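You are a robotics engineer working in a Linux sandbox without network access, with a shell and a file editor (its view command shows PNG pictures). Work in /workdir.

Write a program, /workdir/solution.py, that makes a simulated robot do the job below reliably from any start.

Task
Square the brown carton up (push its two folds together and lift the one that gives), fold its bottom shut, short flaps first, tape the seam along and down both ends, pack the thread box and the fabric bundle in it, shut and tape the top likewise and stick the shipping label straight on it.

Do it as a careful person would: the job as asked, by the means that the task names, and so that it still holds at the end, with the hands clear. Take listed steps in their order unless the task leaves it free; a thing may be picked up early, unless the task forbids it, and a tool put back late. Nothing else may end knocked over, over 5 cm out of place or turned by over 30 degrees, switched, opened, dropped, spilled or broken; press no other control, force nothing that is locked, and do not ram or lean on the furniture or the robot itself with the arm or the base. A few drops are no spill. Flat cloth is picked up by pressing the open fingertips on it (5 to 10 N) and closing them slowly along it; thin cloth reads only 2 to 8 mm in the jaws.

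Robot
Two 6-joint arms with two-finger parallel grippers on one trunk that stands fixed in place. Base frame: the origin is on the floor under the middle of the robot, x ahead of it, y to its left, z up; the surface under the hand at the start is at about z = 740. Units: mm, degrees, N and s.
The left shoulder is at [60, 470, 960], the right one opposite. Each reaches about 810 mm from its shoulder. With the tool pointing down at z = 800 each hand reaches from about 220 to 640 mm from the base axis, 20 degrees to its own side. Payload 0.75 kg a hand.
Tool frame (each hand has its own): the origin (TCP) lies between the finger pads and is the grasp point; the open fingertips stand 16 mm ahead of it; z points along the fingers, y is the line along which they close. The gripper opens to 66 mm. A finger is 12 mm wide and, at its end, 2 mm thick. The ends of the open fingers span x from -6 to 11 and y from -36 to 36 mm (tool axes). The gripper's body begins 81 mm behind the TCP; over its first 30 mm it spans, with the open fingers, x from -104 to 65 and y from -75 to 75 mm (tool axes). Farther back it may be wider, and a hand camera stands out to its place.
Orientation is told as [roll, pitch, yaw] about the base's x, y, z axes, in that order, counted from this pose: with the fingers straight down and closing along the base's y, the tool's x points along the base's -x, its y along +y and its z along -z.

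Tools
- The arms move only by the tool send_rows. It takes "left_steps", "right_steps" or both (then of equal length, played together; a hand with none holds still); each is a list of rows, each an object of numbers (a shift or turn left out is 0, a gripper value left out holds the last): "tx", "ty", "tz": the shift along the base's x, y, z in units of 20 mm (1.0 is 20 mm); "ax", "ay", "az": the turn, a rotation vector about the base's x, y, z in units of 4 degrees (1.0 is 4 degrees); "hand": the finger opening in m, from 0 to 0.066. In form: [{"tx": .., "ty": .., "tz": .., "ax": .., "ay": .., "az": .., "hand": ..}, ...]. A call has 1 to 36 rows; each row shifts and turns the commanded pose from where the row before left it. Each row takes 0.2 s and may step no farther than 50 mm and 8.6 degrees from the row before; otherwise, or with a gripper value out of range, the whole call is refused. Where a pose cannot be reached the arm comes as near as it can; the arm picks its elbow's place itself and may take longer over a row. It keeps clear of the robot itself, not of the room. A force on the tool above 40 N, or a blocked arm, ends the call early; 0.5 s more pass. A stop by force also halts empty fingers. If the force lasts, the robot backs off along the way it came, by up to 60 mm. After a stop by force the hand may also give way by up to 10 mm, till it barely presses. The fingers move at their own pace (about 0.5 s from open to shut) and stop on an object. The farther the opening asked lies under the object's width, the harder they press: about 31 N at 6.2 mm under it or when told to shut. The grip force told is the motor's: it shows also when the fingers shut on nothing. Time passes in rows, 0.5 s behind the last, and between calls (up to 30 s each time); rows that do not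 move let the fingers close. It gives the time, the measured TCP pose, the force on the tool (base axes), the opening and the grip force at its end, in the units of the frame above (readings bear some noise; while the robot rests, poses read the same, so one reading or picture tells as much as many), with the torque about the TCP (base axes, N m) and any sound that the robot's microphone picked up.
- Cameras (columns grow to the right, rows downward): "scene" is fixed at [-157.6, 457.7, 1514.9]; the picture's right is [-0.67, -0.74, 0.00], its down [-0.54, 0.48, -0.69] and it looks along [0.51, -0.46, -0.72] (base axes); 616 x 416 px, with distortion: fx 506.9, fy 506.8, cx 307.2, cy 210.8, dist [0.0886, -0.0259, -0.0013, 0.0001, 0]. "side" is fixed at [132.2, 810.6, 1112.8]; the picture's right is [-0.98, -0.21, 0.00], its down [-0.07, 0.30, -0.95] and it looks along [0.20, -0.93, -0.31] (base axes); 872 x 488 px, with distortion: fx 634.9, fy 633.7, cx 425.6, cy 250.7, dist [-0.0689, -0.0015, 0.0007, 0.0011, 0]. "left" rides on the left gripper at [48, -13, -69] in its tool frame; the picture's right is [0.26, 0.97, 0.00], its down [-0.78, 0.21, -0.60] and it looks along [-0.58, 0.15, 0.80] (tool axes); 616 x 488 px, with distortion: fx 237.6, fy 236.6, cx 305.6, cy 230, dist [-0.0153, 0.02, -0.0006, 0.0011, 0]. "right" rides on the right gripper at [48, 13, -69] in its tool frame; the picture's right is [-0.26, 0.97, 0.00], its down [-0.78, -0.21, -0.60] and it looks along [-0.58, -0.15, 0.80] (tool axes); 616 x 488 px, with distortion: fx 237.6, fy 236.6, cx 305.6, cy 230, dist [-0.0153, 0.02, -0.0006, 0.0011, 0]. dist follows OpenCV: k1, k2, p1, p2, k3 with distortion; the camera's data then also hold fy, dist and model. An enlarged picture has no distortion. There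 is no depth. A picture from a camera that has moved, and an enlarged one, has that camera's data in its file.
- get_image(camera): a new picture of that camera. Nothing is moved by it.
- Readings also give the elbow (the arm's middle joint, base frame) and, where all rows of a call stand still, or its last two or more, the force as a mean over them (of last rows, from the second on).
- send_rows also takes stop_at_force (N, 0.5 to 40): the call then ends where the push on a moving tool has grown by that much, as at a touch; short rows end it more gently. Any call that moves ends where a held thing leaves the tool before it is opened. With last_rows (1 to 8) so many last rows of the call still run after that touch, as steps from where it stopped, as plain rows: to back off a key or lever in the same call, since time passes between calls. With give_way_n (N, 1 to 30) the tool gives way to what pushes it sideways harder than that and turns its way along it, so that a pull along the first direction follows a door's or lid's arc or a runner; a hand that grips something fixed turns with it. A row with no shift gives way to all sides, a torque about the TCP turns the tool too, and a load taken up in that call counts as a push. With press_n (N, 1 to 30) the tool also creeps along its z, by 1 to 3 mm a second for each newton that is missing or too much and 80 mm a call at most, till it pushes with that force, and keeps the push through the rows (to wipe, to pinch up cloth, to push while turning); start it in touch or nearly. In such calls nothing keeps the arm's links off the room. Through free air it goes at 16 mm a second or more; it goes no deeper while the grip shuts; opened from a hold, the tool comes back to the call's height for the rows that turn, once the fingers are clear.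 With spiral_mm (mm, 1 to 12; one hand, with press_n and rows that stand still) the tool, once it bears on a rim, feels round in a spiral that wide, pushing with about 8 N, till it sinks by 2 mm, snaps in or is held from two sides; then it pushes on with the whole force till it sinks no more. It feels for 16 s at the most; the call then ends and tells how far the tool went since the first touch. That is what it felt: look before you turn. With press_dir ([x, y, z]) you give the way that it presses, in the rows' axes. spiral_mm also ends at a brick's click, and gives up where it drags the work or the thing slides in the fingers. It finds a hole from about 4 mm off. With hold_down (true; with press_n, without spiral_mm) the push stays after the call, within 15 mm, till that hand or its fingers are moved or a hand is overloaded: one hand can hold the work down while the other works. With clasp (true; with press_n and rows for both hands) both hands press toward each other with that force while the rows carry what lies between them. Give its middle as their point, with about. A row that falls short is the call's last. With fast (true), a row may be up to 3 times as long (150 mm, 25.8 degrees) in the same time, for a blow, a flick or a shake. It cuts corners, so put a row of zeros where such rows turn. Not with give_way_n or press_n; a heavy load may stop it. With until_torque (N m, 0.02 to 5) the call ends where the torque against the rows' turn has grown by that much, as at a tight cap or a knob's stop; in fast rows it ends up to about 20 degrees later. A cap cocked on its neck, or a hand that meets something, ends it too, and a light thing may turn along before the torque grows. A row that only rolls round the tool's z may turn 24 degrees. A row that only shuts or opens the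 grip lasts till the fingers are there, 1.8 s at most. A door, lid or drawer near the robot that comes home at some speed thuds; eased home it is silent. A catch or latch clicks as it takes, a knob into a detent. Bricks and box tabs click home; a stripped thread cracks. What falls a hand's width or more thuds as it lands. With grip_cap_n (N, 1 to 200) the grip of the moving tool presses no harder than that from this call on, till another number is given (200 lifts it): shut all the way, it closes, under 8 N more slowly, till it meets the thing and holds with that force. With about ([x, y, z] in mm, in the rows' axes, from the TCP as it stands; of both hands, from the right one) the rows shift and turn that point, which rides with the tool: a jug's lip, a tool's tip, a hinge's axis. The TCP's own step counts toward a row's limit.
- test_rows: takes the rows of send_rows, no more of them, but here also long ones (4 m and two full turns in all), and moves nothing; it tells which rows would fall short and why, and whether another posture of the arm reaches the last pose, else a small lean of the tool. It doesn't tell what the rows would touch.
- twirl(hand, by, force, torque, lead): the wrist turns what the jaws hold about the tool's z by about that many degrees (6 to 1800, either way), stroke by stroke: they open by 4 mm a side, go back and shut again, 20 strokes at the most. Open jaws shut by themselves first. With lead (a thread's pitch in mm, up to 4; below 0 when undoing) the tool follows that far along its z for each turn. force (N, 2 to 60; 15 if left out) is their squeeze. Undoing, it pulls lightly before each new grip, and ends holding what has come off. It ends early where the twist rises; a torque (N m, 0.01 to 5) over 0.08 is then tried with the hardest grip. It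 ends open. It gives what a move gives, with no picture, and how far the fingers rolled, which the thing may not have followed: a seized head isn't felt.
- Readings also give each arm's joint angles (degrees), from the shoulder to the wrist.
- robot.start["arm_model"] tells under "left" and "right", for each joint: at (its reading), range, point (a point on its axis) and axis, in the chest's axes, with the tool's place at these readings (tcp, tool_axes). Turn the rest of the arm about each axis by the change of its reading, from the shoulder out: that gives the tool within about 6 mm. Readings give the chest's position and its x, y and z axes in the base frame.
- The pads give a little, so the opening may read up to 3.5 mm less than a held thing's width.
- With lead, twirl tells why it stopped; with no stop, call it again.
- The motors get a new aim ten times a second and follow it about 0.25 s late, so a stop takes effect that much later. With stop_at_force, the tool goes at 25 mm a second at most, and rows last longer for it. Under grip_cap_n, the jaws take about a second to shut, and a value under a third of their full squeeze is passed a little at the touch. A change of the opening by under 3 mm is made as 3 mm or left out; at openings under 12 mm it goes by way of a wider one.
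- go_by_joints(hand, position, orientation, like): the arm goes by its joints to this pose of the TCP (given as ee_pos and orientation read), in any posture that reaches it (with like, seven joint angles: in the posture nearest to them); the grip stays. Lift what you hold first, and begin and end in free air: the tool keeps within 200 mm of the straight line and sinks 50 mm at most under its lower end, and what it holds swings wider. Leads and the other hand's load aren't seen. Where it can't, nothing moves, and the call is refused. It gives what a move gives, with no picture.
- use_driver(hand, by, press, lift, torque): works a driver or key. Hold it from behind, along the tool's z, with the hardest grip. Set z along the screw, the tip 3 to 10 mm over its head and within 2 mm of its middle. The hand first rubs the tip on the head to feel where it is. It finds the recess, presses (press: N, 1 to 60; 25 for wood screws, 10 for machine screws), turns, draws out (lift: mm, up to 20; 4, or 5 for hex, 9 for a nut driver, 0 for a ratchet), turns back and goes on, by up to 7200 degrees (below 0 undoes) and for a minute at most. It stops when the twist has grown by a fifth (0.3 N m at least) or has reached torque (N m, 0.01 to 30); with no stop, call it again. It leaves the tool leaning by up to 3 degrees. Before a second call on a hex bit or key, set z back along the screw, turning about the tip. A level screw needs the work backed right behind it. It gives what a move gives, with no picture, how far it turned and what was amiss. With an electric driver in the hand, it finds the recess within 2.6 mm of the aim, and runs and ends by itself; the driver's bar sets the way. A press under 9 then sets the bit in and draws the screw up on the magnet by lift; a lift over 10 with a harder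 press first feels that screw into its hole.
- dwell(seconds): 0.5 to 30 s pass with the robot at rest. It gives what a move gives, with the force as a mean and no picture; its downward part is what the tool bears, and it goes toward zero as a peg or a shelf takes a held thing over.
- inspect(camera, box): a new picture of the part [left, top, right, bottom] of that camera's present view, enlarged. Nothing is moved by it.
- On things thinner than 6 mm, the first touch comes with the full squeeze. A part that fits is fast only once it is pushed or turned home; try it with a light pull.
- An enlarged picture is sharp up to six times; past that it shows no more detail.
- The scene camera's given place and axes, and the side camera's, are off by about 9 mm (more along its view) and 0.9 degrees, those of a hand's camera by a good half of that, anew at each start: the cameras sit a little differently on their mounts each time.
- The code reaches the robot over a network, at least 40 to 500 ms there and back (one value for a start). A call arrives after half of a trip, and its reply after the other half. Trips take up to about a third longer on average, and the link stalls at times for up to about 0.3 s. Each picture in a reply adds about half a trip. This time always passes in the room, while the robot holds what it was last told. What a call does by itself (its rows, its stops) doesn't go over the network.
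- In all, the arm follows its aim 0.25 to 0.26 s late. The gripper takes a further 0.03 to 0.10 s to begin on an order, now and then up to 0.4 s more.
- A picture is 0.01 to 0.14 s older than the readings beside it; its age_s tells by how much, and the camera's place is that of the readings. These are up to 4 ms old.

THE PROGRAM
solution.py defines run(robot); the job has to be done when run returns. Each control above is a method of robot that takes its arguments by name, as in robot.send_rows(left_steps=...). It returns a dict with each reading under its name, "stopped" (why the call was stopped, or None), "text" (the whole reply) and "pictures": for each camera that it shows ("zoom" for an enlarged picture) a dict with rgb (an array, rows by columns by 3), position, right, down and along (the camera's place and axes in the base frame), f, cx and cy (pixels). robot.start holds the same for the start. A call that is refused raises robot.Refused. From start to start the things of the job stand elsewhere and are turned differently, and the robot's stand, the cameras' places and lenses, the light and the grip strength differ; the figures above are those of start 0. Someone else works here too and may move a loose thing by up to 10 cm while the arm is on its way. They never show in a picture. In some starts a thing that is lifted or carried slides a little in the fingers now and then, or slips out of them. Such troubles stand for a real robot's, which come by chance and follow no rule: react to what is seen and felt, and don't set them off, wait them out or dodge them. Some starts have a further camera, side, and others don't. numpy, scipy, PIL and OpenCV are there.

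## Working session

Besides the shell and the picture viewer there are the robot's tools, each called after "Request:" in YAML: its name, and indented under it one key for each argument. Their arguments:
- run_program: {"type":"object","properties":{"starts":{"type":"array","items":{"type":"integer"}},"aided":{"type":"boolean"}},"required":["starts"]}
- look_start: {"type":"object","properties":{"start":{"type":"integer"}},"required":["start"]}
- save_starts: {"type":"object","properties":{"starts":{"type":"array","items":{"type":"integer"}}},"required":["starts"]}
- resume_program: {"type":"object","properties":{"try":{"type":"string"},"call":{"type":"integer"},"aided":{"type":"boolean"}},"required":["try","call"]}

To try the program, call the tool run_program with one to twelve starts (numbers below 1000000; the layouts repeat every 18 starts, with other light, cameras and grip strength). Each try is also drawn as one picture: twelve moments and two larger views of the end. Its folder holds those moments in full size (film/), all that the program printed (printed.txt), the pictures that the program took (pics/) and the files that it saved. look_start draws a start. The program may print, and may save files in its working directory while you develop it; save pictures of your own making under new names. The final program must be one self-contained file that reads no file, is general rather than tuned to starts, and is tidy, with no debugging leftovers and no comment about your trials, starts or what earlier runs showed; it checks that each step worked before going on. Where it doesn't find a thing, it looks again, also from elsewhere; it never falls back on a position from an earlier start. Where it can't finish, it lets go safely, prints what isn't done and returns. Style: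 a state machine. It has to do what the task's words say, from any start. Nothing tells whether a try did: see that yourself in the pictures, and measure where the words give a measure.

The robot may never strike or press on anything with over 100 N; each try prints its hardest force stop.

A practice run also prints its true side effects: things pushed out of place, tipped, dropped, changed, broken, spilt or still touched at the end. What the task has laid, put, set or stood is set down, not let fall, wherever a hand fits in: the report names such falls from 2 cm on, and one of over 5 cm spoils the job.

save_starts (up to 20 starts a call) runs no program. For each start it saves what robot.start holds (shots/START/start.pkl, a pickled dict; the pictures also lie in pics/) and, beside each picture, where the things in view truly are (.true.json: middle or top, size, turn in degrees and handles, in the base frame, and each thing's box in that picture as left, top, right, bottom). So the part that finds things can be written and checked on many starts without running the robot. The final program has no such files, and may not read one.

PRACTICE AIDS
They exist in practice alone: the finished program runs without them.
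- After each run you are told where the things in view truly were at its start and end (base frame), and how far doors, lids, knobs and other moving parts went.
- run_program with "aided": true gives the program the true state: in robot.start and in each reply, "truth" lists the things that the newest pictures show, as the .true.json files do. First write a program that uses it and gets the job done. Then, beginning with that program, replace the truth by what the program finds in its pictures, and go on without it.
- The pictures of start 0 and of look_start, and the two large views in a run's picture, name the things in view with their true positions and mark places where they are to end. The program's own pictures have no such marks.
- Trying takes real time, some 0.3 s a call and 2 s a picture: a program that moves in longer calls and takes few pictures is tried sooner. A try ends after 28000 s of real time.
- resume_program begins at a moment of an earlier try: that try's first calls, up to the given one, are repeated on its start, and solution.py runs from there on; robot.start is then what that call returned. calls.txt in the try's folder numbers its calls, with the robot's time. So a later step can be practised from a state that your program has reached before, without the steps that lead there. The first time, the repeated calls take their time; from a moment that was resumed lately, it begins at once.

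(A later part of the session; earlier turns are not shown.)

```bash
cd /workdir; cat src/a_geometry.py src/b_arms.py
```

```text
from itertools import product

import cv2
import numpy as np
from scipy.spatial.transform import Rotation

# ---------------------------------------------------------------- geometry

EX, EY, EZ = np.eye(3)
DOWN = np.diag([-1.0, 1.0, -1.0])  # tool axes with the fingers straight down
TABLE = 740.0
HANDS = ("left", "right")
SIDE = {"left": 1.0, "right": -1.0}


def vec(*v):
    return np.array(v, float)


def unit(v):
    return np.asarray(v, float) / np.linalg.norm(v)


def sin(degrees):
    return np.sin(np.radians(degrees))


def cos(degrees):
    return np.cos(np.radians(degrees))


def wrap(degrees, period=360.0):
    return (degrees + period / 2) % period - period / 2


def turn(v):
    """Rotation matrix of a rotation vector in degrees."""
    angle = np.linalg.norm(v)
    if angle < 1e-12:
        return np.eye(3)
    x, y, z = np.asarray(v, float) / angle
    k = np.array([[0, -z, y], [z, 0, -x], [-y, x, 0]])
    return np.eye(3) + sin(angle) * k + (1 - cos(angle)) * k @ k


def turn_of(matrix):
    """Rotation vector, in degrees, of a rotation matrix."""
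    return np.degrees(Rotation.from_matrix(matrix).as_rotvec())


def rx(a):
    return turn((a, 0, 0))


def ry(a):
    return turn((0, a, 0))


def rz(a):
    return turn((0, 0, a))


def axes(z, x=None, y=None):
    """Axes with the given z, and x or y as near to the given one as can be."""
    z = unit(z)
    if x is None:
        x = np.cross(y, z)
    x = unit(x - z * (z @ x))
    return np.column_stack([x, np.cross(z, x), z])


def heading(v):
    return float(np.degrees(np.arctan2(v[1], v[0])))


class Pose:
    """A place p and axes R; `a @ b` is pose b, given in a, seen from outside a.

    A hand's pose may also hold the push that it is to give there: a force and its moment about p.
    """

    def __init__(self, p=(0, 0, 0), R=None, push=(0, 0, 0, 0, 0, 0)):
        self.p = np.array(p, float)
        self.R = np.eye(3) if R is None else np.array(R, float)
        self.push = np.array(push, float)

    def __matmul__(self, other):
        return Pose(self.p + self.R @ other.p, self.R @ other.R)

    def __call__(self, points):
        return self.p + np.asarray(points, float) @ self.R.T

    def inv(self):
        return Pose(-self.R.T @ self.p, self.R.T)

    def shifted(self, v):
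        return Pose(self.p + v, self.R, self.push)

    def pushing(self, force, point=None):
        lever = np.zeros(3) if point is None else point - self.p
        return Pose(self.p, self.R, np.r_[force, np.cross(lever, force)])

    def turned(self, v, about=None):
        about = self.p if about is None else about
        return Pose(about + turn(v) @ (self.p - about), turn(v) @ self.R)

    def toward(self, other, share):
        spin = turn(share * turn_of(other.R @ self.R.T))
        return Pose(self.p + share * (other.p - self.p), spin @ self.R, self.push + share * (other.push - self.push))

    def gap(self, other):
        """Distance and angle to another pose."""
        return np.linalg.norm(other.p - self.p), np.linalg.norm(turn_of(other.R @ self.R.T))

    @property
    def yaw(self):
        return heading(self.R[:, 0])


def flat_pose(x, y, yaw, z=TABLE):
    return Pose((x, y, z), rz(yaw))


def block(low, high):
    """The eight corners of a box."""
    return np.array([(x, y, z) for x in (low[0], high[0]) for y in (low[1], high[1])
                     for z in (low[2], high[2])], float)


def drum(x, y, radius, bottom, top, sides=20):
    """Corners of a prism that stands for an upright cylinder."""
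    a = np.arange(sides) * 360.0 / sides
    return np.array([(x + radius * cos(b), y + radius * sin(b), z) for b in a for z in (bottom, top)])
# ---------------------------------------------------------------- arms

TIP = 16.0        # fingertips ahead of the TCP
WIDE = 66.0       # widest opening
FOREARM, WRIST = 300.0, 199.7
UPPER_ARM = vec(60, 0, 300)
LINK_TO_TOOL = np.array([[0, 0, 1.0], [0, 1, 0], [-1, 0, 0]])
STIFFNESS = vec(145, 210, 430, 55, 60, 22)  # N m per radian
JOINT_RANGE = np.array([[-175, 175], [-104, 70], [2, 178], [-175, 175], [-105, 126], [-175, 175.0]])

HAND_OUTLINE = np.vstack([block(*part) for part in (
    ((-28, -75, -106), (25, 75, -84)), ((-25, -28, -210), (25, 28, -150)), ((-104, -22, -128), (-62, 22, -81)),
    ((44, -22, -84), (65, 22, -64)), ((-14, -60, -45), (18, 60, -45)), ((-5, -36, 0), (5, 36, TIP)))])
CLUTTER = TABLE + 80  # all that lies about is lower than this


class Trouble(Exception):
    """A step did not come out as it should."""


def shoulder(hand):
    return vec(60, 470 * SIDE[hand], 960)


def links(hand, q):
    """Axes of the upper arm, the forearm and the hand at the joint angles q."""
    s = -SIDE[hand]
    upper = rz(s * q[0]) @ ry(q[1])
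    fore = upper @ ry(q[2] - 90)
    return upper, fore, fore @ rx(s * q[3]) @ ry(q[4]) @ rx(s * q[5])


def forward(hand, q):
    """Tool pose at the joint angles q."""
    upper, fore, link = links(hand, q)
    p = shoulder(hand) + upper @ UPPER_ARM + fore[:, 0] * FOREARM + link[:, 0] * WRIST
    return Pose(p, link @ LINK_TO_TOOL)


def inverse(hand, pose):
    """Joint angles for a tool pose (elbow up, wrist bent forward), or None out of reach."""
    s = -SIDE[hand]
    link = pose.R @ LINK_TO_TOOL.T
    wrist = pose.p - WRIST * link[:, 0] - shoulder(hand)
    out, span, upper = np.hypot(*wrist[:2]), np.linalg.norm(wrist), np.linalg.norm(UPPER_ARM)
    bend = (upper ** 2 + span ** 2 - FOREARM ** 2) / (2 * upper * span)
    if abs(bend) > 1:
        return None
    rise = np.degrees(np.arctan2(wrist[2], out) + np.arccos(bend))
    lean = 90 - rise - np.degrees(np.arctan2(UPPER_ARM[0], UPPER_ARM[2]))
    pitch = -heading((out - upper * cos(rise), wrist[2] - upper * sin(rise)))
    m = (rz(heading(wrist)) @ ry(pitch)).T @ link
    return vec(s * heading(wrist), lean, pitch - lean + 90, s * heading((-m[2, 0], m[1, 0])),
               np.degrees(np.arccos(np.clip(m[0, 0], -1, 1))), s * heading((m[0, 2], m[0, 1])))


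def ease(hand, pose):
    """Degrees to spare at the tightest joint, a stretched arm and a straight wrist included."""
    q = inverse(hand, pose)
    if q is None:
        return -90.0
    return float(min((q - JOINT_RANGE[:, 0]).min(), (JOINT_RANGE[:, 1] - q).min(), q[4] - 8, q[2] - 18))


def slack(hand, q, trend):
    """By how much the soft joints must be told beyond q: their sag, and their friction along the trend."""
    upper, fore, link = links(hand, np.r_[0, q[1:]])
    load = (upper @ UPPER_ARM)[0] / 300 + 0.55 * fore[0, 0] + 0.15 * link[0, 0]
    sag = vec(0, -1.32 * load, -0.3 * fore[0, 0], 0, 0, 0)
    return sag + 0.9 * trend * vec(0.17, 0.42 + 0.67 * abs(load), 0.42, 0.24, 0.28, 0.17)


def strain(hand, q, push):
    """By how much the joints must be told beyond q for the tool to give a push."""
    s = -SIDE[hand]
    upper, fore, link = links(hand, q)
    from_wrist = WRIST * link[:, 0]
    from_elbow = from_wrist + FOREARM * fore[:, 0]
    levers = [from_elbow + upper @ UPPER_ARM] * 2 + [from_elbow] + [from_wrist] * 3
    hinges = [s * EZ, upper[:, 1], upper[:, 1], s * fore[:, 0], (fore @ rx(s * q[3]))[:, 1], s * link[:, 0]]
    torques = np.sum(hinges * (np.cross(levers, push[:3]) + push[3:]), axis=1) / 1000
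    return np.degrees(torques / STIFFNESS)


def tool(point, R, at=(0, 0, TIP)):
    """The tool pose with axes R that has its own point `at` (the fingertips' middle) at `point`."""
    return Pose(np.asarray(point, float) - R @ np.asarray(at, float), R)


def leaning(toward, angle, camera):
    """Tool axes, fingers down, with the wrist leaning toward one side and the camera on another."""
    return axes(-unit(toward) * sin(angle) - EZ * cos(angle), x=camera)


def line(start, goal, count):
    return [start.toward(goal, (i + 1) / count) for i in range(count)]


def rows_for(start, goal, step=25.0, spin=6.0):
    distance, angle = start.gap(goal)
    return int(np.ceil(max(distance / step, angle / spin, np.linalg.norm((goal.push - start.push)[:3]) / 2.5)))


def sweep(hand, start, goal):
    """The poses from start to goal with the joints turning evenly; None if either is out of reach."""
    a, b = inverse(hand, start), inverse(hand, goal)
    if a is None or b is None:
        return None
    probe = [forward(hand, a + (b - a) * i / 12) for i in range(13)]
    gaps = np.array([p.gap(q) for p, q in zip(probe, probe[1:])]).max(0) * 12
    count = 1 + int(max(gaps[0] / 38, gaps[1] / 7.5))
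    return [forward(hand, a + (b - a) * (i + 1) / count) for i in range(count)]


class Drive:
    """Turns the poses wanted of one hand into the poses that it has to be told."""

    def __init__(self, hand, pose):
        self.hand = hand
        self.weight, self.weight_at = 0.0, np.zeros(3)
        self.restart(pose)

    def restart(self, pose):
        self.told, self.bias, self.give = pose, Pose(), Pose()
        self.q, self.trend = inverse(self.hand, pose), np.zeros(6)

    def follow(self, pose):
        q = inverse(self.hand, pose)
        if q is not None:
            strained = q + strain(self.hand, q, pose.push + pose.pushing(self.weight * EZ, pose(self.weight_at)).push)
            change = wrap(strained - (strained if self.q is None else self.q))
            moved = np.abs(change) > 0.2
            self.trend = np.where(moved, np.sign(change), self.trend)
            self.q = strained - np.where(moved, 0, change)
            told = strained + slack(self.hand, q, self.trend)
            self.give = pose.inv() @ forward(self.hand, told)
        led = pose @ self.give
        return Pose(led.p + self.bias.p, led.R @ self.bias.R)

    def learn(self, pose):
        """The hand, free of touch, has come to this pose for what it was told."""
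        self.q, self.bias = None, Pose()
        plain = self.follow(pose)
        self.bias = Pose(self.told.p - plain.p, plain.R.T @ self.told.R)


class Arms:
    """Moves both arms; keeps the newest readings (at) and the poses last wanted (aim)."""

    def __init__(self, robot):
        self.robot = robot
        self.at, self.force, self.opening, self.joints = {}, {}, {}, {}
        self.sounds = []
        self.obstacle = Pose(), np.zeros(3)  # the carton: its place on the table, and how far it reaches from there
        self.read(robot.start)
        self.aim = dict(self.at)
        self.drives = {h: Drive(h, self.at[h]) for h in HANDS}
        for h, drive in self.drives.items():
            drive.told = drive.follow(self.at[h])

    def read(self, reply):
        self.reply = reply
        self.sounds += str(reply.get("heard") or "").replace(",", " ").split()
        for hand in HANDS:
            angles = Rotation.from_euler("xyz", reply[hand + "_orientation"], degrees=True)
            self.at[hand] = Pose(reply[hand + "_ee_pos"], angles.as_matrix() @ DOWN)
            self.force[hand] = vec(*reply[hand + "_ft_force"])
            self.opening[hand] = reply[hand + "_grip_width"]
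            self.joints[hand] = np.delete(reply[hand + "_joint angles"], 2)

    def tip(self, hand):
        return self.at[hand]((0, 0, TIP))

    def lead(self, hand):
        """How far the wanted place lies from the one that is read."""
        return self.aim[hand].p - self.at[hand].p

    def carry(self, hand, weight, at=(0, 0, 0)):
        """From now on the hand bears this weight at this point of its own."""
        self.drives[hand].weight, self.drives[hand].weight_at = weight, np.asarray(at, float)

    def play(self, paths, grips=None, **options):
        """Runs a row or more for each pose of the paths. Returns whether all rows ran."""
        grips = grips or {}
        rows = {h: [] for h in paths}
        longest = max(map(len, paths.values()))
        for poses in zip(*(path + path[-1:] * (longest - len(path)) for path in paths.values())):
            legs = {h: (self.drives[h].told, self.drives[h].follow(p)) for h, p in zip(paths, poses)}
            parts = 1 + int(max(max(d / 49, a / 8.4) for d, a in (a.gap(b) for a, b in legs.values())))
            for h, (before, after) in legs.items():
                step = np.r_[(after.p - before.p) / 20, turn_of(after.R @ before.R.T) / 4] / parts
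                row = dict(zip(("tx", "ty", "tz", "ax", "ay", "az"), step.tolist()))
                if h in grips:
                    row["hand"] = float(np.clip(grips[h], 0, WIDE)) / 1000
                rows[h] += [row] * parts
                self.drives[h].told = after
        self.aim.update({h: path[-1] for h, path in paths.items()})
        for first in range(0, len(next(iter(rows.values()))), 36):
            self.read(self.robot.send_rows(**{h + "_steps": r[first:first + 36] for h, r in rows.items()}, **options))
            if self.reply["stopped"] or any("out of reach" in key for key in self.reply):
                self.aim = dict(self.at)
                for h in HANDS:
                    self.drives[h].restart(self.at[h])
                if "left the tool" in (self.reply["stopped"] or ""):
                    raise Trouble("a thing slipped out of the fingers")
                return False
        return True

    def move(self, goals, step=25.0, spin=6.0, rows=1, grips=None, **options):
        """Takes the hands together, on straight lines, through their poses (one or a list each)."""
        goals = {h: g if isinstance(g, list) else [g] for h, g in goals.items()}
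        paths = {h: [self.aim[h]] for h in goals}
        for leg in zip(*goals.values()):
            count = max(rows, *(rows_for(paths[h][-1], goal, step, spin) for h, goal in zip(goals, leg)))
            for h, goal in zip(goals, leg):
                paths[h] += line(paths[h][-1], goal, count)
        return self.play({h: p[1:] for h, p in paths.items()}, grips, **options)

    def shift(self, shifts, **options):
        return self.move({h: self.aim[h].shifted(v) for h, v in shifts.items()}, **options)

    def grip(self, grips, rows=4, **options):
        return self.move({h: self.aim[h] for h in grips}, rows=rows, grips=grips, **options)

    def swing(self, goals, grips=None):
        """Takes the hands through free air with their joints turning evenly."""
        paths = {h: sweep(h, self.aim[h], goal) for h, goal in goals.items()}
        return self.play(paths, grips) if all(paths.values()) else self.move(goals, grips=grips)

    def clearance(self, poses):
        """How near a hand comes, at these poses, to the carton or to what lies about."""
        points = np.vstack([pose(HAND_OUTLINE) for pose in poses])
        place, reach = self.obstacle
        outside = np.maximum(np.abs(place.inv()(points)) - reach, 0)
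        return min(np.linalg.norm(outside, axis=1).min(), points[:, 2].min() - CLUTTER)

    def route(self, hand, goal, margin):
        """A way to the goal: straight up, across and straight down, no higher than it has to be."""
        start, best = Pose(self.aim[hand].p, self.aim[hand].R), None
        for up, down in sorted(product(range(0, 201, 40), repeat=2), key=sum):
            high, over = start.shifted(up * EZ), goal.shifted(down * EZ)
            across = sweep(hand, high, over)
            if across and min(ease(hand, high) if up else 1, ease(hand, over) if down else 1) > 0:
                room = self.clearance([high] + across)
                if best is None or room > best[0] + 2:
                    best = room, line(start, high, up // 20) + across + [over] + line(over, goal, down // 20)
                if room > margin:
                    break
        if best is None:
            raise Trouble("the %s hand cannot get there" % hand)
        return best[1]

    def travel(self, goals, grips=None, margin=20.0):
        """Takes the hands to free places, clear of the carton, and settles them there."""
        for _ in range(3):
            if self.play({h: self.route(h, goal, margin) for h, goal in goals.items()}, grips):
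                return self.settle(goals)
            self.shift({h: 25 * EZ for h in goals})
            self.settle(goals)
        raise Trouble("the way is blocked")

    def settle(self, hands, within=3.0):
        """In free air: learns what is left of the joints' give and corrects for it."""
        goals = {h: self.aim[h] for h in hands}
        for _ in range(2):
            off = {h: g for h, g in goals.items() if max(g.gap(self.at[h]) * vec(1, 2.5)) > within}
            for h in off:
                self.drives[h].learn(self.at[h])
                self.aim[h] = self.at[h]
            if not off or not self.move(off, rows=2, step=12):
                return

    def trim(self, hand, direction, within=3.0):
        """In touch with something: corrects what the hand lacks along a direction in which it is free."""
        for _ in range(2 if within > 2 else 4):
            lack = self.lead(hand) @ direction
            if abs(lack) < within:
                return
            self.drives[hand].bias.p += np.clip(lack, -15, 15) * direction
            self.move({hand: self.aim[hand]}, rows=2)

    def feel(self, ways, reach, step=3.0):
        """Steps each hand along its way till it stays behind, and aims it there. Returns whether all did."""
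        ways = dict(ways)
        for _ in range(int(reach / step)):
            before = dict(self.at)
            if not self.shift({h: step * way for h, way in ways.items()}):
                return False
            for h, way in list(ways.items()):
                if (self.at[h].p - before[h].p) @ way < 0.45 * step and self.lead(h) @ way > 0.6 * step:
                    self.aim[h] = self.aim[h].shifted(-(self.lead(h) @ way) * way)
                    del ways[h]
            if not ways:
                return True
        return False
```

```bash
cd /workdir; cat src/c_things.py src/d_view.py src/f_open.py src/g_shut.py
```

```text
# ---------------------------------------------------------------- the things of the job

CARD = 3.5                      # thickness of the carton's board
HALF = vec(105, 75)             # half the inner length and width
HEIGHT = 101.0                  # of the walls
FLAP = 76.0
# A standing carton's frame has its origin level with the upper hinges, x along the seam and away from the robot.
# Each upper flap: its turn about z, the hinge's distance and height, half its length.
FLAPS = {"left": (0, 75, 0, 102), "right": (180, 75, 0, 102), "far": (-90, 105, -4, 72), "near": (90, 105, -4, 72)}


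def flap(name, angle):
    """A flap's frame: x along its hinge, y out through it, z to its edge. It is upright at 0 and shut at 90."""
    spin, out, height, _ = FLAPS[name]
    return Pose(R=rz(spin)) @ Pose((0, out, height), rx(angle))


# The tape gun's frame has its origin in its middle, x along the handle to the nose and z up as it lies.
ROLLER = vec(141.5, -50.5, 0)
ROLLER_RADIUS = 12.0
GUN_WEIGHT, GUN_BALANCE = 4.0, vec(20, 0, 0)
NOSE_DOWN = np.array([[0, 1.0, 0], [0, 0, -1], [-1, 0, 0]])  # its axes, upright over the seam, in the carton's frame
def vantage(target, azimuth, elevation, distance):
    """The tool pose from which a hand's camera sees the target just over the fingertips."""
    back = rz(azimuth) @ (cos(elevation), 0, sin(elevation))
    R = axes(-back, x=rz(azimuth) @ (sin(elevation), 0, -cos(elevation))) @ ry(17)
    return Pose(target + distance * back - R @ (48, 0, -69), R)
# ---------------------------------------------------------------- squaring the carton up

LEFT_FOLD = HALF[0] + 2.0  # the flat carton's edges, in its lying frame
RIGHT_FOLD = -HALF[0] - 2 * HALF[1] - 2.0
# A push opens the carton only if the fingertips' edges meet the folds level with the creases.
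SQUEEZES = ((16, 4.2, 17), (17, 3.2, 20), (14, 5.2, 20))  # the left hand's lean, the right one's height, the push


def right_corner(wall):
    """Where the right fold is, in the lying frame, with the short walls raised by this angle."""
    return vec(0, -HALF[0] - 2 * HALF[1] * cos(wall), CARD + 2 * HALF[1] * sin(wall))


def opening_place(job):
    """Where the flat carton has room for the hands at both folds."""
    return flat_pose(np.clip(job.eyes.label().p[0] - 112, 372, 430), 22, 0)


def look_at_tube(job):
    """Sees how far the carton is squared up."""
    job.lying, job.wall = job.eyes.tube()
    if job.wall > 8:
        return stand_tube if job.wall > 85 else square_up
    job.opening_place = job.opening_place or opening_place(job)
    return snap_open if max(job.lying.gap(job.opening_place) / vec(14, 7)) < 1 else place_flat


def place_flat(job):
    """Drags the flat carton under both hands' fingertips to where there is room to open it."""
    arms, lying, goal = job.arms, job.lying, job.opening_place
    middle = Pose((0, -HALF[1], 0))

    def finger(hand, pose, height=0.0, push=0.0):
        spot = (pose @ middle)((0, 115 * SIDE[hand], 9 + height))
        return tool(spot, leaning(vec(-0.5, SIDE[hand], 0), 16, -EX)).pushing(-push * EZ)

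    start, end = lying @ middle, goal @ middle
    way = [Pose(start.toward(end, min(1, 2 * s)).p, start.toward(end, s).R) @ middle.inv() for s in np.linspace(0, 1, 9)]
    arms.travel({h: finger(h, lying, 25) for h in HANDS}, grips=dict.fromkeys(HANDS, 0))
    job.must(arms.move({h: [finger(h, lying), finger(h, lying, push=5)] for h in HANDS}, step=9), "met something over the carton")
    job.note("pressed")
    job.must(arms.move({h: [finger(h, pose, push=5) for pose in way] for h in HANDS}, step=12), "could not drag the carton")
    job.note("dragged")
    arms.move({h: [finger(h, goal), finger(h, goal, 40)] for h in HANDS})
    return look_at_tube


def snap_open(job):
    """Pushes the two folds together and lifts the right one, which gives, until the walls rise."""
    arms, lying = job.arms, job.lying
    across = lying.R[:, 1]
    lean, hover, hardest = SQUEEZES[job.retries % len(SQUEEZES)]

    def on_edge(hand, y, angle):
        outward = SIDE[hand] * EY
        return lying @ tool((0, y + SIDE[hand] * 12 * cos(angle), 0), leaning(outward, angle, outward), (8, 0, TIP))

    beside = {"left": on_edge("left", LEFT_FOLD + 11, lean), "right": on_edge("right", RIGHT_FOLD - 8, 17)}
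    arms.travel({h: p.shifted(24 * EZ) for h, p in beside.items()}, grips=dict.fromkeys(HANDS, 0))
    arms.shift(dict.fromkeys(HANDS, -18 * EZ), step=8)
    job.must(arms.feel(dict.fromkeys(HANDS, -EZ), 30), "did not feel the table")
    job.note("down")
    right = arms.aim["right"].shifted(hover * EZ)
    arms.move({"left": arms.aim["left"].shifted(4 * EZ - 2 * across), "right": right.shifted(6 * EZ)}, step=8)
    arms.move({"left": arms.aim["left"].shifted(-3 * EZ - 6 * across), "right": right}, step=4)
    arms.trim("right", EZ, 0.7)
    job.must(arms.feel({"left": -across}, 44, 4), "did not feel the folds")
    job.note("in")
    left = arms.aim["left"].shifted(-EZ)

    def squeeze(stations, **options):
        """Takes the right fold to these angles of the walls with these pushes; the left hand leans out of their way."""
        leans = [np.interp(wall, (35, 62), (0, 24 - lean)) for wall, _ in stations]
        return arms.move({"left": [left.turned(-more * lying.R[:, 0], left((8, 0, TIP))).pushing(-0.7 * push * across - 5 * EZ)
                                   for more, (_, push) in zip(leans, stations)],
                          "right": [right.shifted(lying.R @ (right_corner(wall) - right_corner(0))).pushing(push * across)
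                                    for wall, push in stations]}, **options)

    job.must(squeeze(((0, 3), (0, 9), (4.2, 13), (4.2, hardest), (4.5, hardest)), rows=3), "the folds do not give")
    job.note("snap")
    job.must(squeeze(((9, hardest - 2), (16, 11), (25, 8), (35, 7)), step=9), "the folds do not give")
    job.note("35")
    highest = 63 if arms.lead("right") @ across < 6 else 35
    job.must(squeeze([(wall, 6) for wall in range(35, highest + 1, 4)], step=14), "the walls do not rise")
    job.note("70")
    squeeze([(wall, 2 - (highest - wall) / 12) for wall in range(highest - 11, 7, -11)], step=22)
    arms.shift({"left": 10 * across + 50 * EZ, "right": -15 * across + 60 * EZ})
    return look_at_tube


def square_up(job):
    """Bends the walls far past upright, so that they spring back to square."""
    arms, lying, first = job.arms, job.lying, job.wall
    across = lying.R[:, 1]
    level = dict.fromkeys(HANDS, 0.0)  # how much higher than seen each hand has felt its support

    def slid(wall):
        """The carton goes to the right as it narrows, which makes room for the left hand."""
        room = np.clip(lying.p[1] + 80, 0, 2 * HALF[1] * (cos(first) - cos(np.clip(wall, first, max(first, 75)))))
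        return lying @ Pose((0, -room, 0))

    def corner(wall, push=0.0, down=0.0, height=0.0):
        """The open right hand astride the upper right corner, one fingertip on the top."""
        reach = WIDE / cos(20) if wall < 70 else WIDE * (cos(20) + sin(20) * cos(wall) / sin(wall))
        spot = right_corner(wall) + (0, reach - CARD * sin(wall), CARD + level["right"] + height)
        return (slid(wall) @ tool(spot, leaning(-EY, 20, -EX), (2, WIDE / 2, TIP))).pushing(lying.R @ (0, push, -down))

    def blocking(wall, gap=0.0, height=2.0):
        """The left fingertips at the foot of the left wall, which keep the carton from sliding."""
        lean = np.interp(wall, (40, 88), (15, 44))
        pose = slid(wall) @ tool((0, LEFT_FOLD + 3 + gap, level["left"] + height), leaning(EY, lean, -EX), (2, 0, TIP))
        return pose.pushing(-np.clip(wall / 20, 1, 4) * (gap == 0) * across)

    arms.travel({"left": blocking(first, 12, 24), "right": corner(first, height=24).shifted(-20 * across)},
                grips={"left": 0, "right": WIDE})
    job.must(arms.move({"left": blocking(first, 12, 6), "right": corner(first, height=9).shifted(-20 * across)}, step=8),
             "met something beside the carton")
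    job.must(arms.feel({"left": -EZ}, 27), "did not feel the table")
    level["left"] = arms.aim["left"].p[2] - blocking(first, 12, 0).p[2]
    arms.move({"left": [blocking(first, 12, 8), blocking(first, 8, 3)]}, step=4)
    job.note("under")
    walls = np.linspace(first, 86, 15)
    job.must(arms.move({"left": [blocking(a) for a in walls], "right": [corner(a, np.interp(a, (20, 60), (1, 3)), 0, 9) for a in walls]},
                       step=12, spin=4), "the walls do not rise")
    job.note("86")
    job.must(arms.feel({"right": -EZ}, 27), "did not feel the carton's top")
    level["right"] = arms.aim["right"].p[2] - corner(86).p[2]
    job.must(arms.move({"left": blocking(90), "right": corner(90, 3, 17)}, step=4), "the walls do not rise")
    job.note("90")
    job.must(arms.move({"left": [blocking(90, 14, 14), blocking(90, 30, 50), blocking(40, 90, 170).shifted(slid(90).p - slid(40).p)]},
                       step=16), "the left hand is caught")
    job.note("left gone")
    job.must(arms.move({"right": [corner(a, 3, np.interp(a, (100, 135), (17, 10))) for a in range(95, 136, 5)]}, step=8),
             "the walls do not bend")
    job.robot.dwell(seconds=3)
    job.note("135")
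    arms.move({"right": [corner(a, height=9).shifted(-5 * across) for a in range(130, 79, -10)]}, step=14)
    arms.shift({"right": lying.R @ (0, -40, 50)})
    return look_at_tube


def stand_tube(job):
    """Stands the square tube up with its bottom flaps on top."""
    lying = job.lying
    goal = flat_pose(np.clip(lying.p[0] - 22, 345, 385), 0, 0)
    holds = side_flap_holds(HALF[0], 39, 30, 19)
    stand_up(job, lying.shifted((HALF[1] + CARD) * EZ), holds, HEIGHT / 2 + FLAP, HALF[1] + CARD, goal)
    return place_carton
# ---------------------------------------------------------------- shutting an end

def work_place(height):
    """Where the standing carton is in easy reach of both hands and of the tape gun."""
    return flat_pose(410, -40, -25, height)


def long_flap_pinch(hand, angle):
    """A hand's hold on the upper edge of the long flap on its side."""
    x, tilt = {"left": (-35, 35), "right": (20, 0)}[hand]
    upright = Pose((x, SIDE[hand] * (HALF[1] + CARD / 2), 57), axes((sin(tilt), 0, -cos(tilt)), x=-EX))
    return flap(hand, angle) @ flap(hand, 0).inv() @ upright


def place_carton(job):
    """Carries the open carton to the work place by its long flaps and bends them out of the way."""
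    arms = job.arms
    box, angles = job.eyes.carton()
    splay = {"left": -10, "right": -14}
    holds = {h: long_flap_pinch(h, min(splay[h], angles[h])) for h in HANDS}
    astride = {h: box @ Pose(long_flap_pinch(h, angles[h]).p, holds[h].R) for h in HANDS}
    above = {h: p.shifted(60 * EZ) for h, p in astride.items()}
    arms.travel(above, grips=dict.fromkeys(HANDS, WIDE))
    job.note("above")
    job.must(arms.move({h: [astride[h], box @ holds[h]] for h in HANDS}, step=10), "met something at the long flaps")
    arms.grip(dict.fromkeys(HANDS, 0), rows=5)
    job.note("pinched")
    job.must(min(arms.opening.values()) > 1, "missed a long flap")
    goal = work_place(box.p[2])
    way = [box.toward(goal, s).shifted(12 * EZ) for s in np.linspace(0, 1, 8)] + [goal.shifted(-3 * EZ)]
    job.must(arms.move({h: [p @ holds[h] for p in way] for h in HANDS}, step=14, spin=4), "could not carry the carton")
    job.note("carried")

    def bent(share):
        return {h: goal.shifted(-5 * EZ) @ long_flap_pinch(h, splay[h] + share * out) for h, out in (("left", -40), ("right", -56))}

    job.must(arms.move({h: [bent(s)[h] for s in np.linspace(0, 1, 11)] for h in HANDS}), "could not bend the flaps out")
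    job.robot.dwell(seconds=1.5)
    job.note("bent")
    arms.move({h: [bent(s)[h] for s in (0.8, 0.6, 0.4, 0.3)] for h in HANDS})
    arms.grip(dict.fromkeys(HANDS, 50))
    arms.shift({h: -50 * arms.at[h].R[:, 2] + 20 * EZ for h in HANDS})
    return pack if job.end == "top" else fold_short_flaps


def short_flap_push(hand, angle):
    """Shut fingers on the outer face of a short flap: the left hand's on the near one, the right's on the far."""
    name, across, lean, roll = {"left": ("near", 5, (0.32, 0.09), 30), "right": ("far", 30, (-0.1, 0.53), -115)}[hand]
    spot = flap(name, angle)((0, CARD, 60)) + across * EY
    return tool(spot, axes((*lean, -1), x=rz(roll) @ EX), (2, 0, TIP))


def fold_short_flaps(job):
    """Bends both short flaps well past level, so that they stay nearly shut by themselves."""
    arms = job.arms
    box, angles = job.eyes.carton()
    first = {"left": angles["near"] - 25, "right": angles["far"] - 25}
    deepest = 138 if job.end == "bottom" else 124
    outside = {h: box @ short_flap_push(h, first[h]) for h in HANDS}
    arms.travel({h: p.shifted(box.R @ (0, 40 * SIDE[h], 50)) for h, p in outside.items()}, grips=dict.fromkeys(HANDS, 0))
    job.note("above")
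    job.must(arms.move(outside, step=14), "met something beside the short flaps")
    arms.move({h: [box @ short_flap_push(h, a) for a in np.linspace(first[h], deepest, 16)] for h in HANDS}, step=11)
    job.robot.dwell(seconds=3)
    job.note("deep")
    arms.move({h: [box @ short_flap_push(h, a) for a in (120, 100, 80, 60)] for h in HANDS}, step=14)
    arms.shift({h: -80 * arms.aim[h].R[:, 2] for h in HANDS})
    return fold_long_flaps


def fold_long_flaps(job):
    """The right hand holds the short flaps down until the left flap covers them; then the right flap follows."""
    arms = job.arms
    box, angles = job.eyes.carton()
    job.must(min(angles["near"], angles["far"]) > 55, "the short flaps did not stay down")
    tilt, covered = (80, 75) if job.end == "bottom" else (61, 63)

    def between(height):
        return box @ tool((0, 13, height), leaning(-EY, 22, -EY))

    def edge(angle, back=0.0):
        return box @ flap("left", angle) @ Pose((-88 - back, CARD / 2, 52), axes((sin(tilt), 0, -cos(tilt)), x=EZ))

    def push(angle):
        return box @ tool(flap("right", angle)((-45, CARD, 52)), leaning(-EY, 22, -EY))

    def astride(angle):
        spot = flap("left", angle)((-55, CARD, 60 - angle / 8))
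        return box @ tool(spot, leaning(-EX, 50, EX), (-4, -WIDE / 2, TIP))

    first = angles["left"]
    arms.travel({"right": between(105).shifted(box.R @ (0, -25, 0)), "left": edge(first, 70).shifted(70 * EZ)},
                grips=dict.fromkeys(HANDS, WIDE))
    job.must(arms.move({"right": between(40), "left": edge(first, 50)}, step=15), "met something over the flaps")
    arms.settle(HANDS)
    job.note("above")
    job.must(arms.move({"right": between(-24), "left": edge(first)}, step=7), "could not press the short flaps down")
    arms.grip({"left": 0})
    job.note("down")
    job.must(arms.opening["left"] > 1, "missed the left flap")
    job.must(arms.move({"left": [edge(a).shifted(-5 * EZ) for a in np.linspace(first, 55, 12)]}, step=6), "the left flap jams")
    job.note("B55")
    arms.move({"right": [between(20).shifted(box.R @ (0, -20, 0)), between(115).shifted(box.R @ (0, -45, 0))]})
    beside = push(angles["right"]).shifted(box.R @ (0, -25, 0))
    arms.move({"left": [edge(a).shifted(-6 * EZ) for a in (60, covered)], "right": [beside.shifted(75 * EZ), beside.shifted(60 * EZ)]},
              step=15, grips={"right": 0})
    job.note("B75")
    job.must(arms.move({"right": beside}, step=15), "met something beside the right flap")
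    way = [push(a).shifted(-2 * EZ) for a in np.linspace(angles["right"], 85, 12)] + [push(90).pushing(-8 * EZ)]
    job.must(arms.move({"right": way}, step=10), "the right flap jams")
    job.note("A90")
    arms.grip({"left": 20})
    arms.move({"left": edge(covered, 55).shifted(10 * EZ)}, step=10)
    job.note("left out")
    arms.move({"left": [astride(15).shifted(box.R @ (-80, 0, 30)), astride(15).shifted(25 * EZ)]}, step=15, grips={"left": WIDE})
    arms.settle(["left"])
    way = [astride(a) for a in range(15, 91, 15)] + [astride(90).pushing(-17 * EZ)]
    job.must(arms.move({"left": way}, step=8), "the left flap jams")
    arms.move({"right": push(90).shifted(box.R @ (0, -40, 70))})
    job.note("held")
    return take_gun
```

```bash
cd /workdir; cat src/h_tape.py src/i_pack.py src/j_label.py src/z_run.py
```

```text
# ---------------------------------------------------------------- taping

def gun_hold(pitch, tcp=(-48, -17, 5)):
    """The tool in the gun's frame: on the handle, with the camera toward the nose."""
    return Pose(tcp, ry(-pitch) @ DOWN @ rz(180))


def rollable(hand, pose, limit=171.0):
    """The pose, rolled just enough about the fingers for the wrist to reach it."""
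    roll = inverse(hand, pose)[5]
    return pose @ Pose(R=rz(-SIDE[hand] * (np.clip(roll, -limit, limit) - roll)))


def rolling(hold, box, x, z, tilt, y=0.0, push=(0, 0)):
    """The hand's pose with the roller's middle x along the seam and z over the top, pushing along and up.

    Under load the gun twists a little about the fingers.
    """
    gun = box @ Pose((x, y, z + CARD), ry(tilt) @ NOSE_DOWN) @ Pose(-ROLLER)
    hand = gun @ hold
    force = box.R @ (push[0], 0, push[1])
    load = hand.pushing(force, gun(ROLLER)).push + hand.pushing(GUN_WEIGHT * EZ, gun(GUN_BALANCE)).push
    twist = np.clip(0.007 * load[3:] @ hand.R[:, 2], -6, 6)
    return (hand @ Pose(R=rz(twist))).pushing(force, gun(ROLLER))


def gun_aloft(job):
    """Two poses high over the gun's place: as it was picked up, and turned for the seam."""
    high = rollable("right", job.gun_home @ gun_hold(5)).shifted(230 * EZ)
    return high, Pose(high.p + 40 * EZ, axes(-EZ, y=rolling(job.gun_hold, work_place(0), 0, 0, 0).R[:, 1]))


def take_gun(job):
    """Picks the tape gun up; in a light grip it tips, nose down, until its handle rests against the hand."""
    arms = job.arms
    job.box, _ = job.eyes.carton(["right"])
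    lying = job.eyes.gun_lying()
    job.gun_home = job.gun_home or lying
    grip = rollable("right", lying @ gun_hold(5))
    arms.travel({"right": grip.shifted(70 * EZ)}, grips={"right": 56})
    job.note("pregrasp")
    job.must(arms.move({"right": grip}, step=9), "met something at the tape gun")
    arms.grip({"right": 0}, rows=7, grip_cap_n=12)
    job.note("gripped")
    job.must(arms.opening["right"] > 15, "missed the tape gun")
    arms.carry("right", GUN_WEIGHT, gun_hold(52).inv()(GUN_BALANCE))
    arms.shift({"right": 230 * EZ}, step=14)
    arms.grip({"right": 0}, grip_cap_n=200)
    job.note("up")
    job.gun_hold = job.eyes.gun_hold()
    return tape_seam


def tape_seam(job):
    """Rolls one strip up the far end, along the seam and down the near end, and cuts it off."""
    arms = job.arms
    box = job.box
    end = HALF[0] + CARD + ROLLER_RADIUS
    flat = ROLLER_RADIUS
    holding = arms.aim["left"]

    def roll(*stations, step=5, counter=None):
        goals = {"right": [rolling(job.gun_hold, box, x, z, tilt, push=push) for x, z, tilt, *push in stations]}
        if counter is not None:
            goals["left"] = [holding.pushing(holding.push[:3] + box.R @ (counter, 0, 0))] * len(stations)
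        job.must(arms.move(goals, step=step, spin=3), "the tape gun was stopped on the carton")

    def stick(x, z, tilt, name):
        """Presses on an end, harder and harder till the tape is heard; gives the push to go on with."""
        arms.sounds.clear()
        roll((x, z, tilt, 0, 0), step=4)
        for push in -np.sign(x) * vec(5, 6.5, 8, 9.5):
            roll((x, z, tilt, push, 0), counter=-0.6 * push)
            if "rip" in arms.sounds:
                return push - 1.5 * np.sign(x)
        raise Trouble("the tape did not stick to the %s end" % name)

    def along(*stations):
        arms.sounds.clear()
        roll(*stations, step=9)
        job.must("rip" in arms.sounds and "snap" not in arms.sounds, "the tape did not stick along the seam")

    arms.swing({"right": gun_aloft(job)[1]})
    arms.swing({"right": rolling(job.gun_hold, box, end + 20, -10, -11, -150)})
    job.must(arms.move({"right": rolling(job.gun_hold, box, end + 14, -48, -13)}, step=15), "met something behind the carton")
    arms.settle(["right"])
    job.note("ready")
    job.gun_hold = job.eyes.gun_hold()
    force = stick(end, -48, -13, "far")
    job.note("on far")
    roll((end, -12, -15, force, 0), step=5)
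    arms.trim("right", EZ)
    job.note("far top")
    roll((end + 4, -6, -15, 0, 0), (end + 4, 24, -15, 0, 0), step=10, counter=0)
    arms.settle(["right"])
    job.must(arms.lead("right")[2] < 8, "the tape gun hangs on the far edge")
    roll((98, 22, -15, 0, 0), step=10)
    arms.settle(["right"])
    job.note("over")
    roll((98, flat, -15, 0, -12))
    flat -= np.clip(arms.lead("right")[2], 0, 12)
    along((60, flat, -15, -1, -12.5), (10, flat, -15, -1, -12.5))
    job.note("mid")

    side = box @ tool((0, 56, CARD), leaning(EY, 50, EY))
    arms.move({"left": Pose(holding.p + box.R @ (-30, 20, 50), holding.R)}, step=12)
    arms.swing({"left": Pose(box((-80, 130, 80)), holding.toward(side, 0.5).R)})
    arms.swing({"left": side.shifted(box.R @ (0, 25, 45))})
    arms.move({"left": side.shifted(20 * EZ)})
    arms.settle(["left"])
    holding = side.pushing(-17 * EZ)
    job.must(arms.move({"left": holding}, step=8), "could not hold the carton")
    job.note("side")

    along((-60, flat, -18, -1, -12.5), (-103, flat, -26, -1, -12))
    job.note("off")
    roll((-106, flat, -30, 0, 0), step=30)
    job.gun_hold = job.eyes.gun_hold()
    roll((-end - 10, 6, -45, 0, 0), (-end - 10, -13, -63, 0, 0), step=30)
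    arms.settle(["right"])
    job.note("round")
    force = stick(-end, -13, -65, "near")
    job.note("edge")
    roll((-end, -50, -65, force, 0), step=5)
    arms.trim("right", EZ, 5)
    job.note("wall")
    arms.sounds.clear()
    for station in ((-end, -50, -55, 0, 0), (-end - 1, -52, -26, 0, 0), (-end, -56, -16, 1, 0), (-end - 25, -75, -10, 0, 0)):
        if "snap" not in arms.sounds:
            roll(station)
    job.note("cut")
    job.must("snap" in arms.sounds, "the tape is not cut")
    arms.move({"right": [rolling(job.gun_hold, box, -end - 35, -55, -35), rolling(job.gun_hold, box, -end - 25, 40, -25, -60)]}, step=15)
    arms.move({"right": rolling(job.gun_hold, box, -60, 50, -10, -190), "left": side.shifted(box.R @ (0, 50, 70))})
    return return_gun


def return_gun(job):
    """Sets the gun's nose down where it lay and lowers its handle round that point."""
    arms = job.arms
    high, turned = gun_aloft(job)
    nose = job.gun_home((ROLLER[0] + ROLLER_RADIUS, 0, 0)) * (1, 1, 0) + (TABLE + 3) * EZ
    level = rollable("right", job.gun_home @ gun_hold(5, (-54, -18, 3)))

    def lowered(dip):
        return Pose(level.turned(job.gun_home.R @ (0, dip, 0), nose).p, level.R)

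    arms.swing({"right": turned})
    arms.swing({"right": high})
    arms.move({"right": lowered(43).shifted(25 * EZ)})
    arms.settle(["right"])
    job.note("over")
    arms.move({"right": lowered(43)}, step=8, grips={"right": 0}, grip_cap_n=12)
    arms.carry("right", 1.5)
    job.must(arms.move({"right": [lowered(a) for a in range(40, -1, -4)]}, step=10), "could not lay the tape gun down")
    job.note("down")
    arms.carry("right", 0)
    arms.grip({"right": 50}, grip_cap_n=200)
    arms.shift({"right": -70 * level.R[:, 2] + 60 * EZ}, step=20)
    job.note("laid")
    return turn_over if job.end == "bottom" else take_label
# ---------------------------------------------------------------- turning over and packing

def carry(job, holds, way, what):
    """Both hands take what they hold through the poses of its way."""
    job.must(job.arms.move({h: [pose @ holds[h] for pose in way] for h in HANDS}, step=14, spin=4), what)


def tipping(start, goal, reach, stand):
    """The way of a carton's middle while it is tipped by 90 degrees, near side up, just over the table.

    It reaches so far ahead of its middle, and stands so far under it.
    """
    way = []
    for angle in np.arange(0, 91, 7.5):
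        pose = start.toward(goal, angle / 90) @ Pose(R=ry(angle))
        pose.p[2] = TABLE + reach * sin(angle) + stand * cos(angle) + 15
        way.append(pose)
    return way + [way[-1].shifted(-17 * EZ)]


def side_flap_holds(span, height, pitch, splay):
    """Both hands' holds, from the lying carton's middle, on the two upright flaps at its near end."""
    return {h: Pose((-106, SIDE[h] * (span + CARD / 2), height), axes((cos(pitch), 0, -sin(pitch)), x=-EZ))
            .turned(-SIDE[h] * splay * EZ, vec(-HEIGHT / 2, SIDE[h] * span, 0)) for h in HANDS}


def stand_up(job, lying, holds, reach, stand, goal):
    """Stands the lying carton up on its far end."""
    arms = job.arms
    astride = {h: (lying @ holds[h]).shifted(lying.R @ (0, -SIDE[h] * 12, 0)) for h in HANDS}
    arms.travel({h: p.shifted(-55 * p.R[:, 2]) for h, p in astride.items()}, grips=dict.fromkeys(HANDS, WIDE))
    job.note("before")
    job.must(arms.move({h: [astride[h], lying @ holds[h]] for h in HANDS}, step=10), "met something at the flaps")
    arms.grip(dict.fromkeys(HANDS, 0), rows=5)
    job.note("pinched")
    job.must(min(arms.opening.values()) > 1, "missed a flap")
    carry(job, holds, tipping(lying, goal, reach, stand), "could not stand the carton up")
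    job.note("stood")
    arms.grip(dict.fromkeys(HANDS, 50))
    arms.shift({h: 50 * EZ + goal.R @ (-15, 10 * SIDE[h], 0) for h in HANDS})


def turn_over(job):
    """Clasps the carton between the open hands and lays it on its far end."""
    arms = job.arms
    box, _ = job.eyes.carton()
    middle = box.shifted(-HEIGHT / 2 * EZ)

    def clasp(hand, gap=0.0):
        side, slant = SIDE[hand], {"left": 28, "right": 10}[hand]
        return tool((-42, side * (HALF[1] + CARD + gap), 4),
                    axes((sin(slant), -side * cos(slant), 0), x=-vec(cos(slant), side * sin(slant), 0)))

    def squeezed(hand, pose):
        return (pose @ clasp(hand)).pushing(-9 * SIDE[hand] * pose.R[:, 1])

    arms.travel({h: middle @ clasp(h, 35) for h in HANDS}, grips=dict.fromkeys(HANDS, 56))
    job.note("beside")
    job.must(arms.move({h: [middle @ clasp(h), squeezed(h, middle)] for h in HANDS}, step=8), "could not clasp the carton")
    job.note("clasped")
    way = tipping(middle, flat_pose(450, -30, -3), HEIGHT / 2 + CARD, HALF[0] + CARD)
    for pose, angle in zip(way, np.arange(0, 91, 7.5)):
        pose.p[2] = TABLE + (HALF[0] + CARD) * sin(angle) + (HEIGHT / 2 + FLAP * (angle < 90)) * cos(angle) + 18
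    way[-1] = way[-2].shifted(-20 * EZ)
    job.must(arms.move({h: [squeezed(h, pose) for pose in way] for h in HANDS}, step=12, spin=4), "could not tip the carton")
    job.note("tipped")
    arms.move({h: [way[-1] @ clasp(h), way[-1] @ clasp(h, 35)] for h in HANDS}, step=10)
    return stand_on_bottom


def stand_on_bottom(job):
    lying = job.eyes.lying_box()
    stand_up(job, lying, side_flap_holds(HALF[1], 12, 22, 16), HEIGHT / 2 + CARD, HALF[0] + CARD, flat_pose(415, -30, -8))
    job.end = "top"
    return place_carton


GOODS = {"thread box": ("left", vec(125, 52, 44)), "fabric bundle": ("right", vec(130, 54, 38))}


def pack(job):
    """Lays the next of the goods into the carton, lengthwise against the wall across from the hand."""
    arms = job.arms
    name = next((n for n in GOODS if n not in job.packed), None)
    if name is None:
        return fold_short_flaps
    hand, size = GOODS[name]
    side = SIDE[hand]
    box, _ = job.eyes.carton()
    hold = tool((0, 0, size[2] - 21), leaning(-EX, 12, -EX))
    thing = job.eyes.goods(name)
    if thing.R[:, 0] @ (thing.p - shoulder(hand)) < 0:
        thing = thing @ Pose(R=rz(180))
    arms.travel({hand: (thing @ hold).shifted(70 * EZ)}, grips={hand: WIDE})
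    job.note("pregrasp")
    job.must(arms.move({hand: thing @ hold}, step=8), "met something at the " + name)
    arms.grip({hand: 0}, rows=5)
    job.note("gripped")
    job.must(arms.opening[hand] > 35, "missed the " + name)
    arms.carry(hand, 1.0)

    def inside(across, height, tilt):
        """The thing's underside so far across, and its lower edge so high over the floor."""
        lift = CARD - HEIGHT + height + size[1] / 2 * sin(tilt)
        return box @ Pose((-3, -side * across, lift), rx(-side * tilt)) @ hold

    arms.travel({hand: inside(0, 195, 10)}, margin=55)
    job.note("carried")
    job.must(arms.move({hand: [inside(5, 95, 12), inside(42, 55, 20)]}, step=12), "could not get into the carton")
    job.must(arms.move({hand: inside(44, 8, 20)}, step=8), "could not lay the " + name + " down")
    job.note("in")
    arms.carry(hand, 0)
    arms.grip({hand: size[1] + 10})
    job.note("let go")
    arms.move({hand: [inside(32, 50, 20), inside(5, 110, 12), inside(0, 170, 10)]}, step=12)
    job.packed.append(name)
    return pack
# ---------------------------------------------------------------- the label

LABEL = vec(114, 76)  # its frame has its origin in its middle and x from the end that stands out of the feeder
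PINCH = 14.0          # so much of it is between the fingers


def label_hold(slant, camera):
    """The left tool in the label's frame: the fingers over and under its free end."""
    ahead = rz(slant) @ (cos(25), 0, -sin(25))
    return tool((PINCH - LABEL[0] / 2, 0, 0), axes(ahead, x=camera * rz(slant) @ EY))


def label_place(box):
    return box @ Pose((0, 30, CARD))


def take_label(job):
    """Pinches the end of the label that stands out and draws it off the feeder."""
    arms = job.arms
    box, _ = job.eyes.carton()
    label = job.eyes.label()

    def merit(hold):
        poses = [label @ hold, (label @ hold).shifted(label.R @ (-110, 0, 30)), label_place(box) @ hold]
        return min(25, *(ease("left", p) for p in poses)) - abs(heading(hold.R[:, 2])) / 3

    hold = max((label_hold(s, c) for s in range(-30, 31, 10) for c in (1, -1)), key=merit)
    print("hold", I(heading(hold.R[:, 2])), I(hold.R[1, 0]), merit(hold))
    grip = label @ hold
    arms.travel({"left": grip.shifted(label.R @ (-50, 0, 8))}, grips={"left": 36})
    job.note("pregrasp")
    job.must(arms.move({"left": grip}, step=6), "met something at the label")
    arms.grip({"left": 0})
    job.note("pinched")
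    arms.shift({"left": label.R @ (-50, 0, 6)}, step=6)
    job.note("half")
    arms.shift({"left": label.R @ (-50, 0, 25)}, step=8)
    job.note("drawn")
    arms.shift({"left": 70 * EZ})
    job.note("up")
    job.label_hold = hold
    return stick_label


def stick_label(job):
    """Lays the label down from its far end, holds it there while the left fingers leave it, and wipes it on."""
    arms = job.arms
    box, _ = job.eyes.carton(["right"])
    place, hold = label_place(box), job.label_hold
    free = LABEL[0] - PINCH

    def lowered(angle):
        """The label, stuck at its far end, rising to the fingers at this angle."""
        return (place @ hold).shifted(place.R @ (free * (1 - cos(angle)), 0, free * sin(angle) + 2))

    def finger(x, y=0.0, height=0.0, push=0.0):
        return (place @ tool((x, y, height), leaning(-EY, 28, -EY))).pushing(-push * EZ)

    arms.move({"left": Pose(np.r_[arms.aim["left"].p[:2], lowered(42).p[2] + 45], arms.aim["left"].R)})
    arms.move({"left": lowered(42).shifted(30 * EZ)})
    arms.settle(["left"])
    job.note("label over")
    job.must(arms.move({"left": [lowered(a) for a in (42, 34, 26, 18, 11, 5)]}, step=7), "could not lay the label down")
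    job.note("label laid")
    arms.travel({"right": finger(45, 0, 30)}, grips={"right": 0})
    job.must(arms.move({"right": [finger(45), finger(45, push=7), finger(0, push=7)]}, step=8), "could not press the label")
    job.note("pressed")
    arms.move({"left": lowered(5).shifted(7 * EZ)}, rows=4, grips={"left": 14})
    job.note("opened")
    arms.shift({"left": place.R @ (-35, 0, 3)}, step=5)
    job.note("out")
    arms.shift({"left": place.R @ (-40, 70, 70)})
    strokes = [finger(-52, push=7), finger(-52, 0, 14)]
    for x, y in ((-52, 26), (-52, -26), (52, -26), (52, 26)):
        strokes += [finger(0, y / 3, 14), finger(0, y / 3, push=7), finger(x / 4, y, push=7), finger(x, y, push=7), finger(x, y, 14)]
    job.must(arms.move({"right": strokes}, step=14), "could not wipe the label on")
    job.note("wiped")
    arms.shift({"right": (0, -80, 70)})
    job.eyes.carton()
    return None
# ---------------------------------------------------------------- the state machine

def let_go(job, hands=HANDS):
    """Opens the fingers, draws the hands back along them and lifts them clear."""
    arms = job.arms
    for hand in hands:
        arms.carry(hand, 0)
    arms.move({h: Pose(arms.at[h].p, arms.at[h].R) for h in hands}, rows=4,
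              grips={h: max(arms.opening[h], min(arms.opening[h] + 30, WIDE)) for h in hands}, grip_cap_n=200)
    for _ in range(2):
        if arms.shift({h: -45 * arms.at[h].R[:, 2] + 30 * EZ for h in hands}, step=12):
            break
    arms.settle(hands)


# After a trouble in a state: the hands that let go, and the state that follows.
AFTER_TROUBLE = {
    look_at_tube: (HANDS, look_at_tube), place_flat: (HANDS, look_at_tube), snap_open: (HANDS, look_at_tube),
    square_up: (HANDS, look_at_tube), stand_tube: (HANDS, look_at_tube), place_carton: (HANDS, place_carton),
    fold_short_flaps: (HANDS, fold_short_flaps), fold_long_flaps: (HANDS, fold_short_flaps),
    take_gun: (("right",), take_gun), turn_over: (HANDS, turn_over), stand_on_bottom: (HANDS, stand_on_bottom),
    pack: (HANDS, pack), take_label: (HANDS, take_label)}


class Job:
    """What the states share."""

    def __init__(self, robot, eyes):
        self.robot, self.arms = robot, Arms(robot)
        self.eyes = eyes(robot, self.arms)
        self.end, self.packed, self.retries = "bottom", [], 0
        self.lying = self.wall = self.opening_place = self.box = None
        self.gun_home = self.gun_hold = self.label_hold = None

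    @staticmethod
    def must(worked, otherwise):
        if not worked:
            raise Trouble(otherwise)
```

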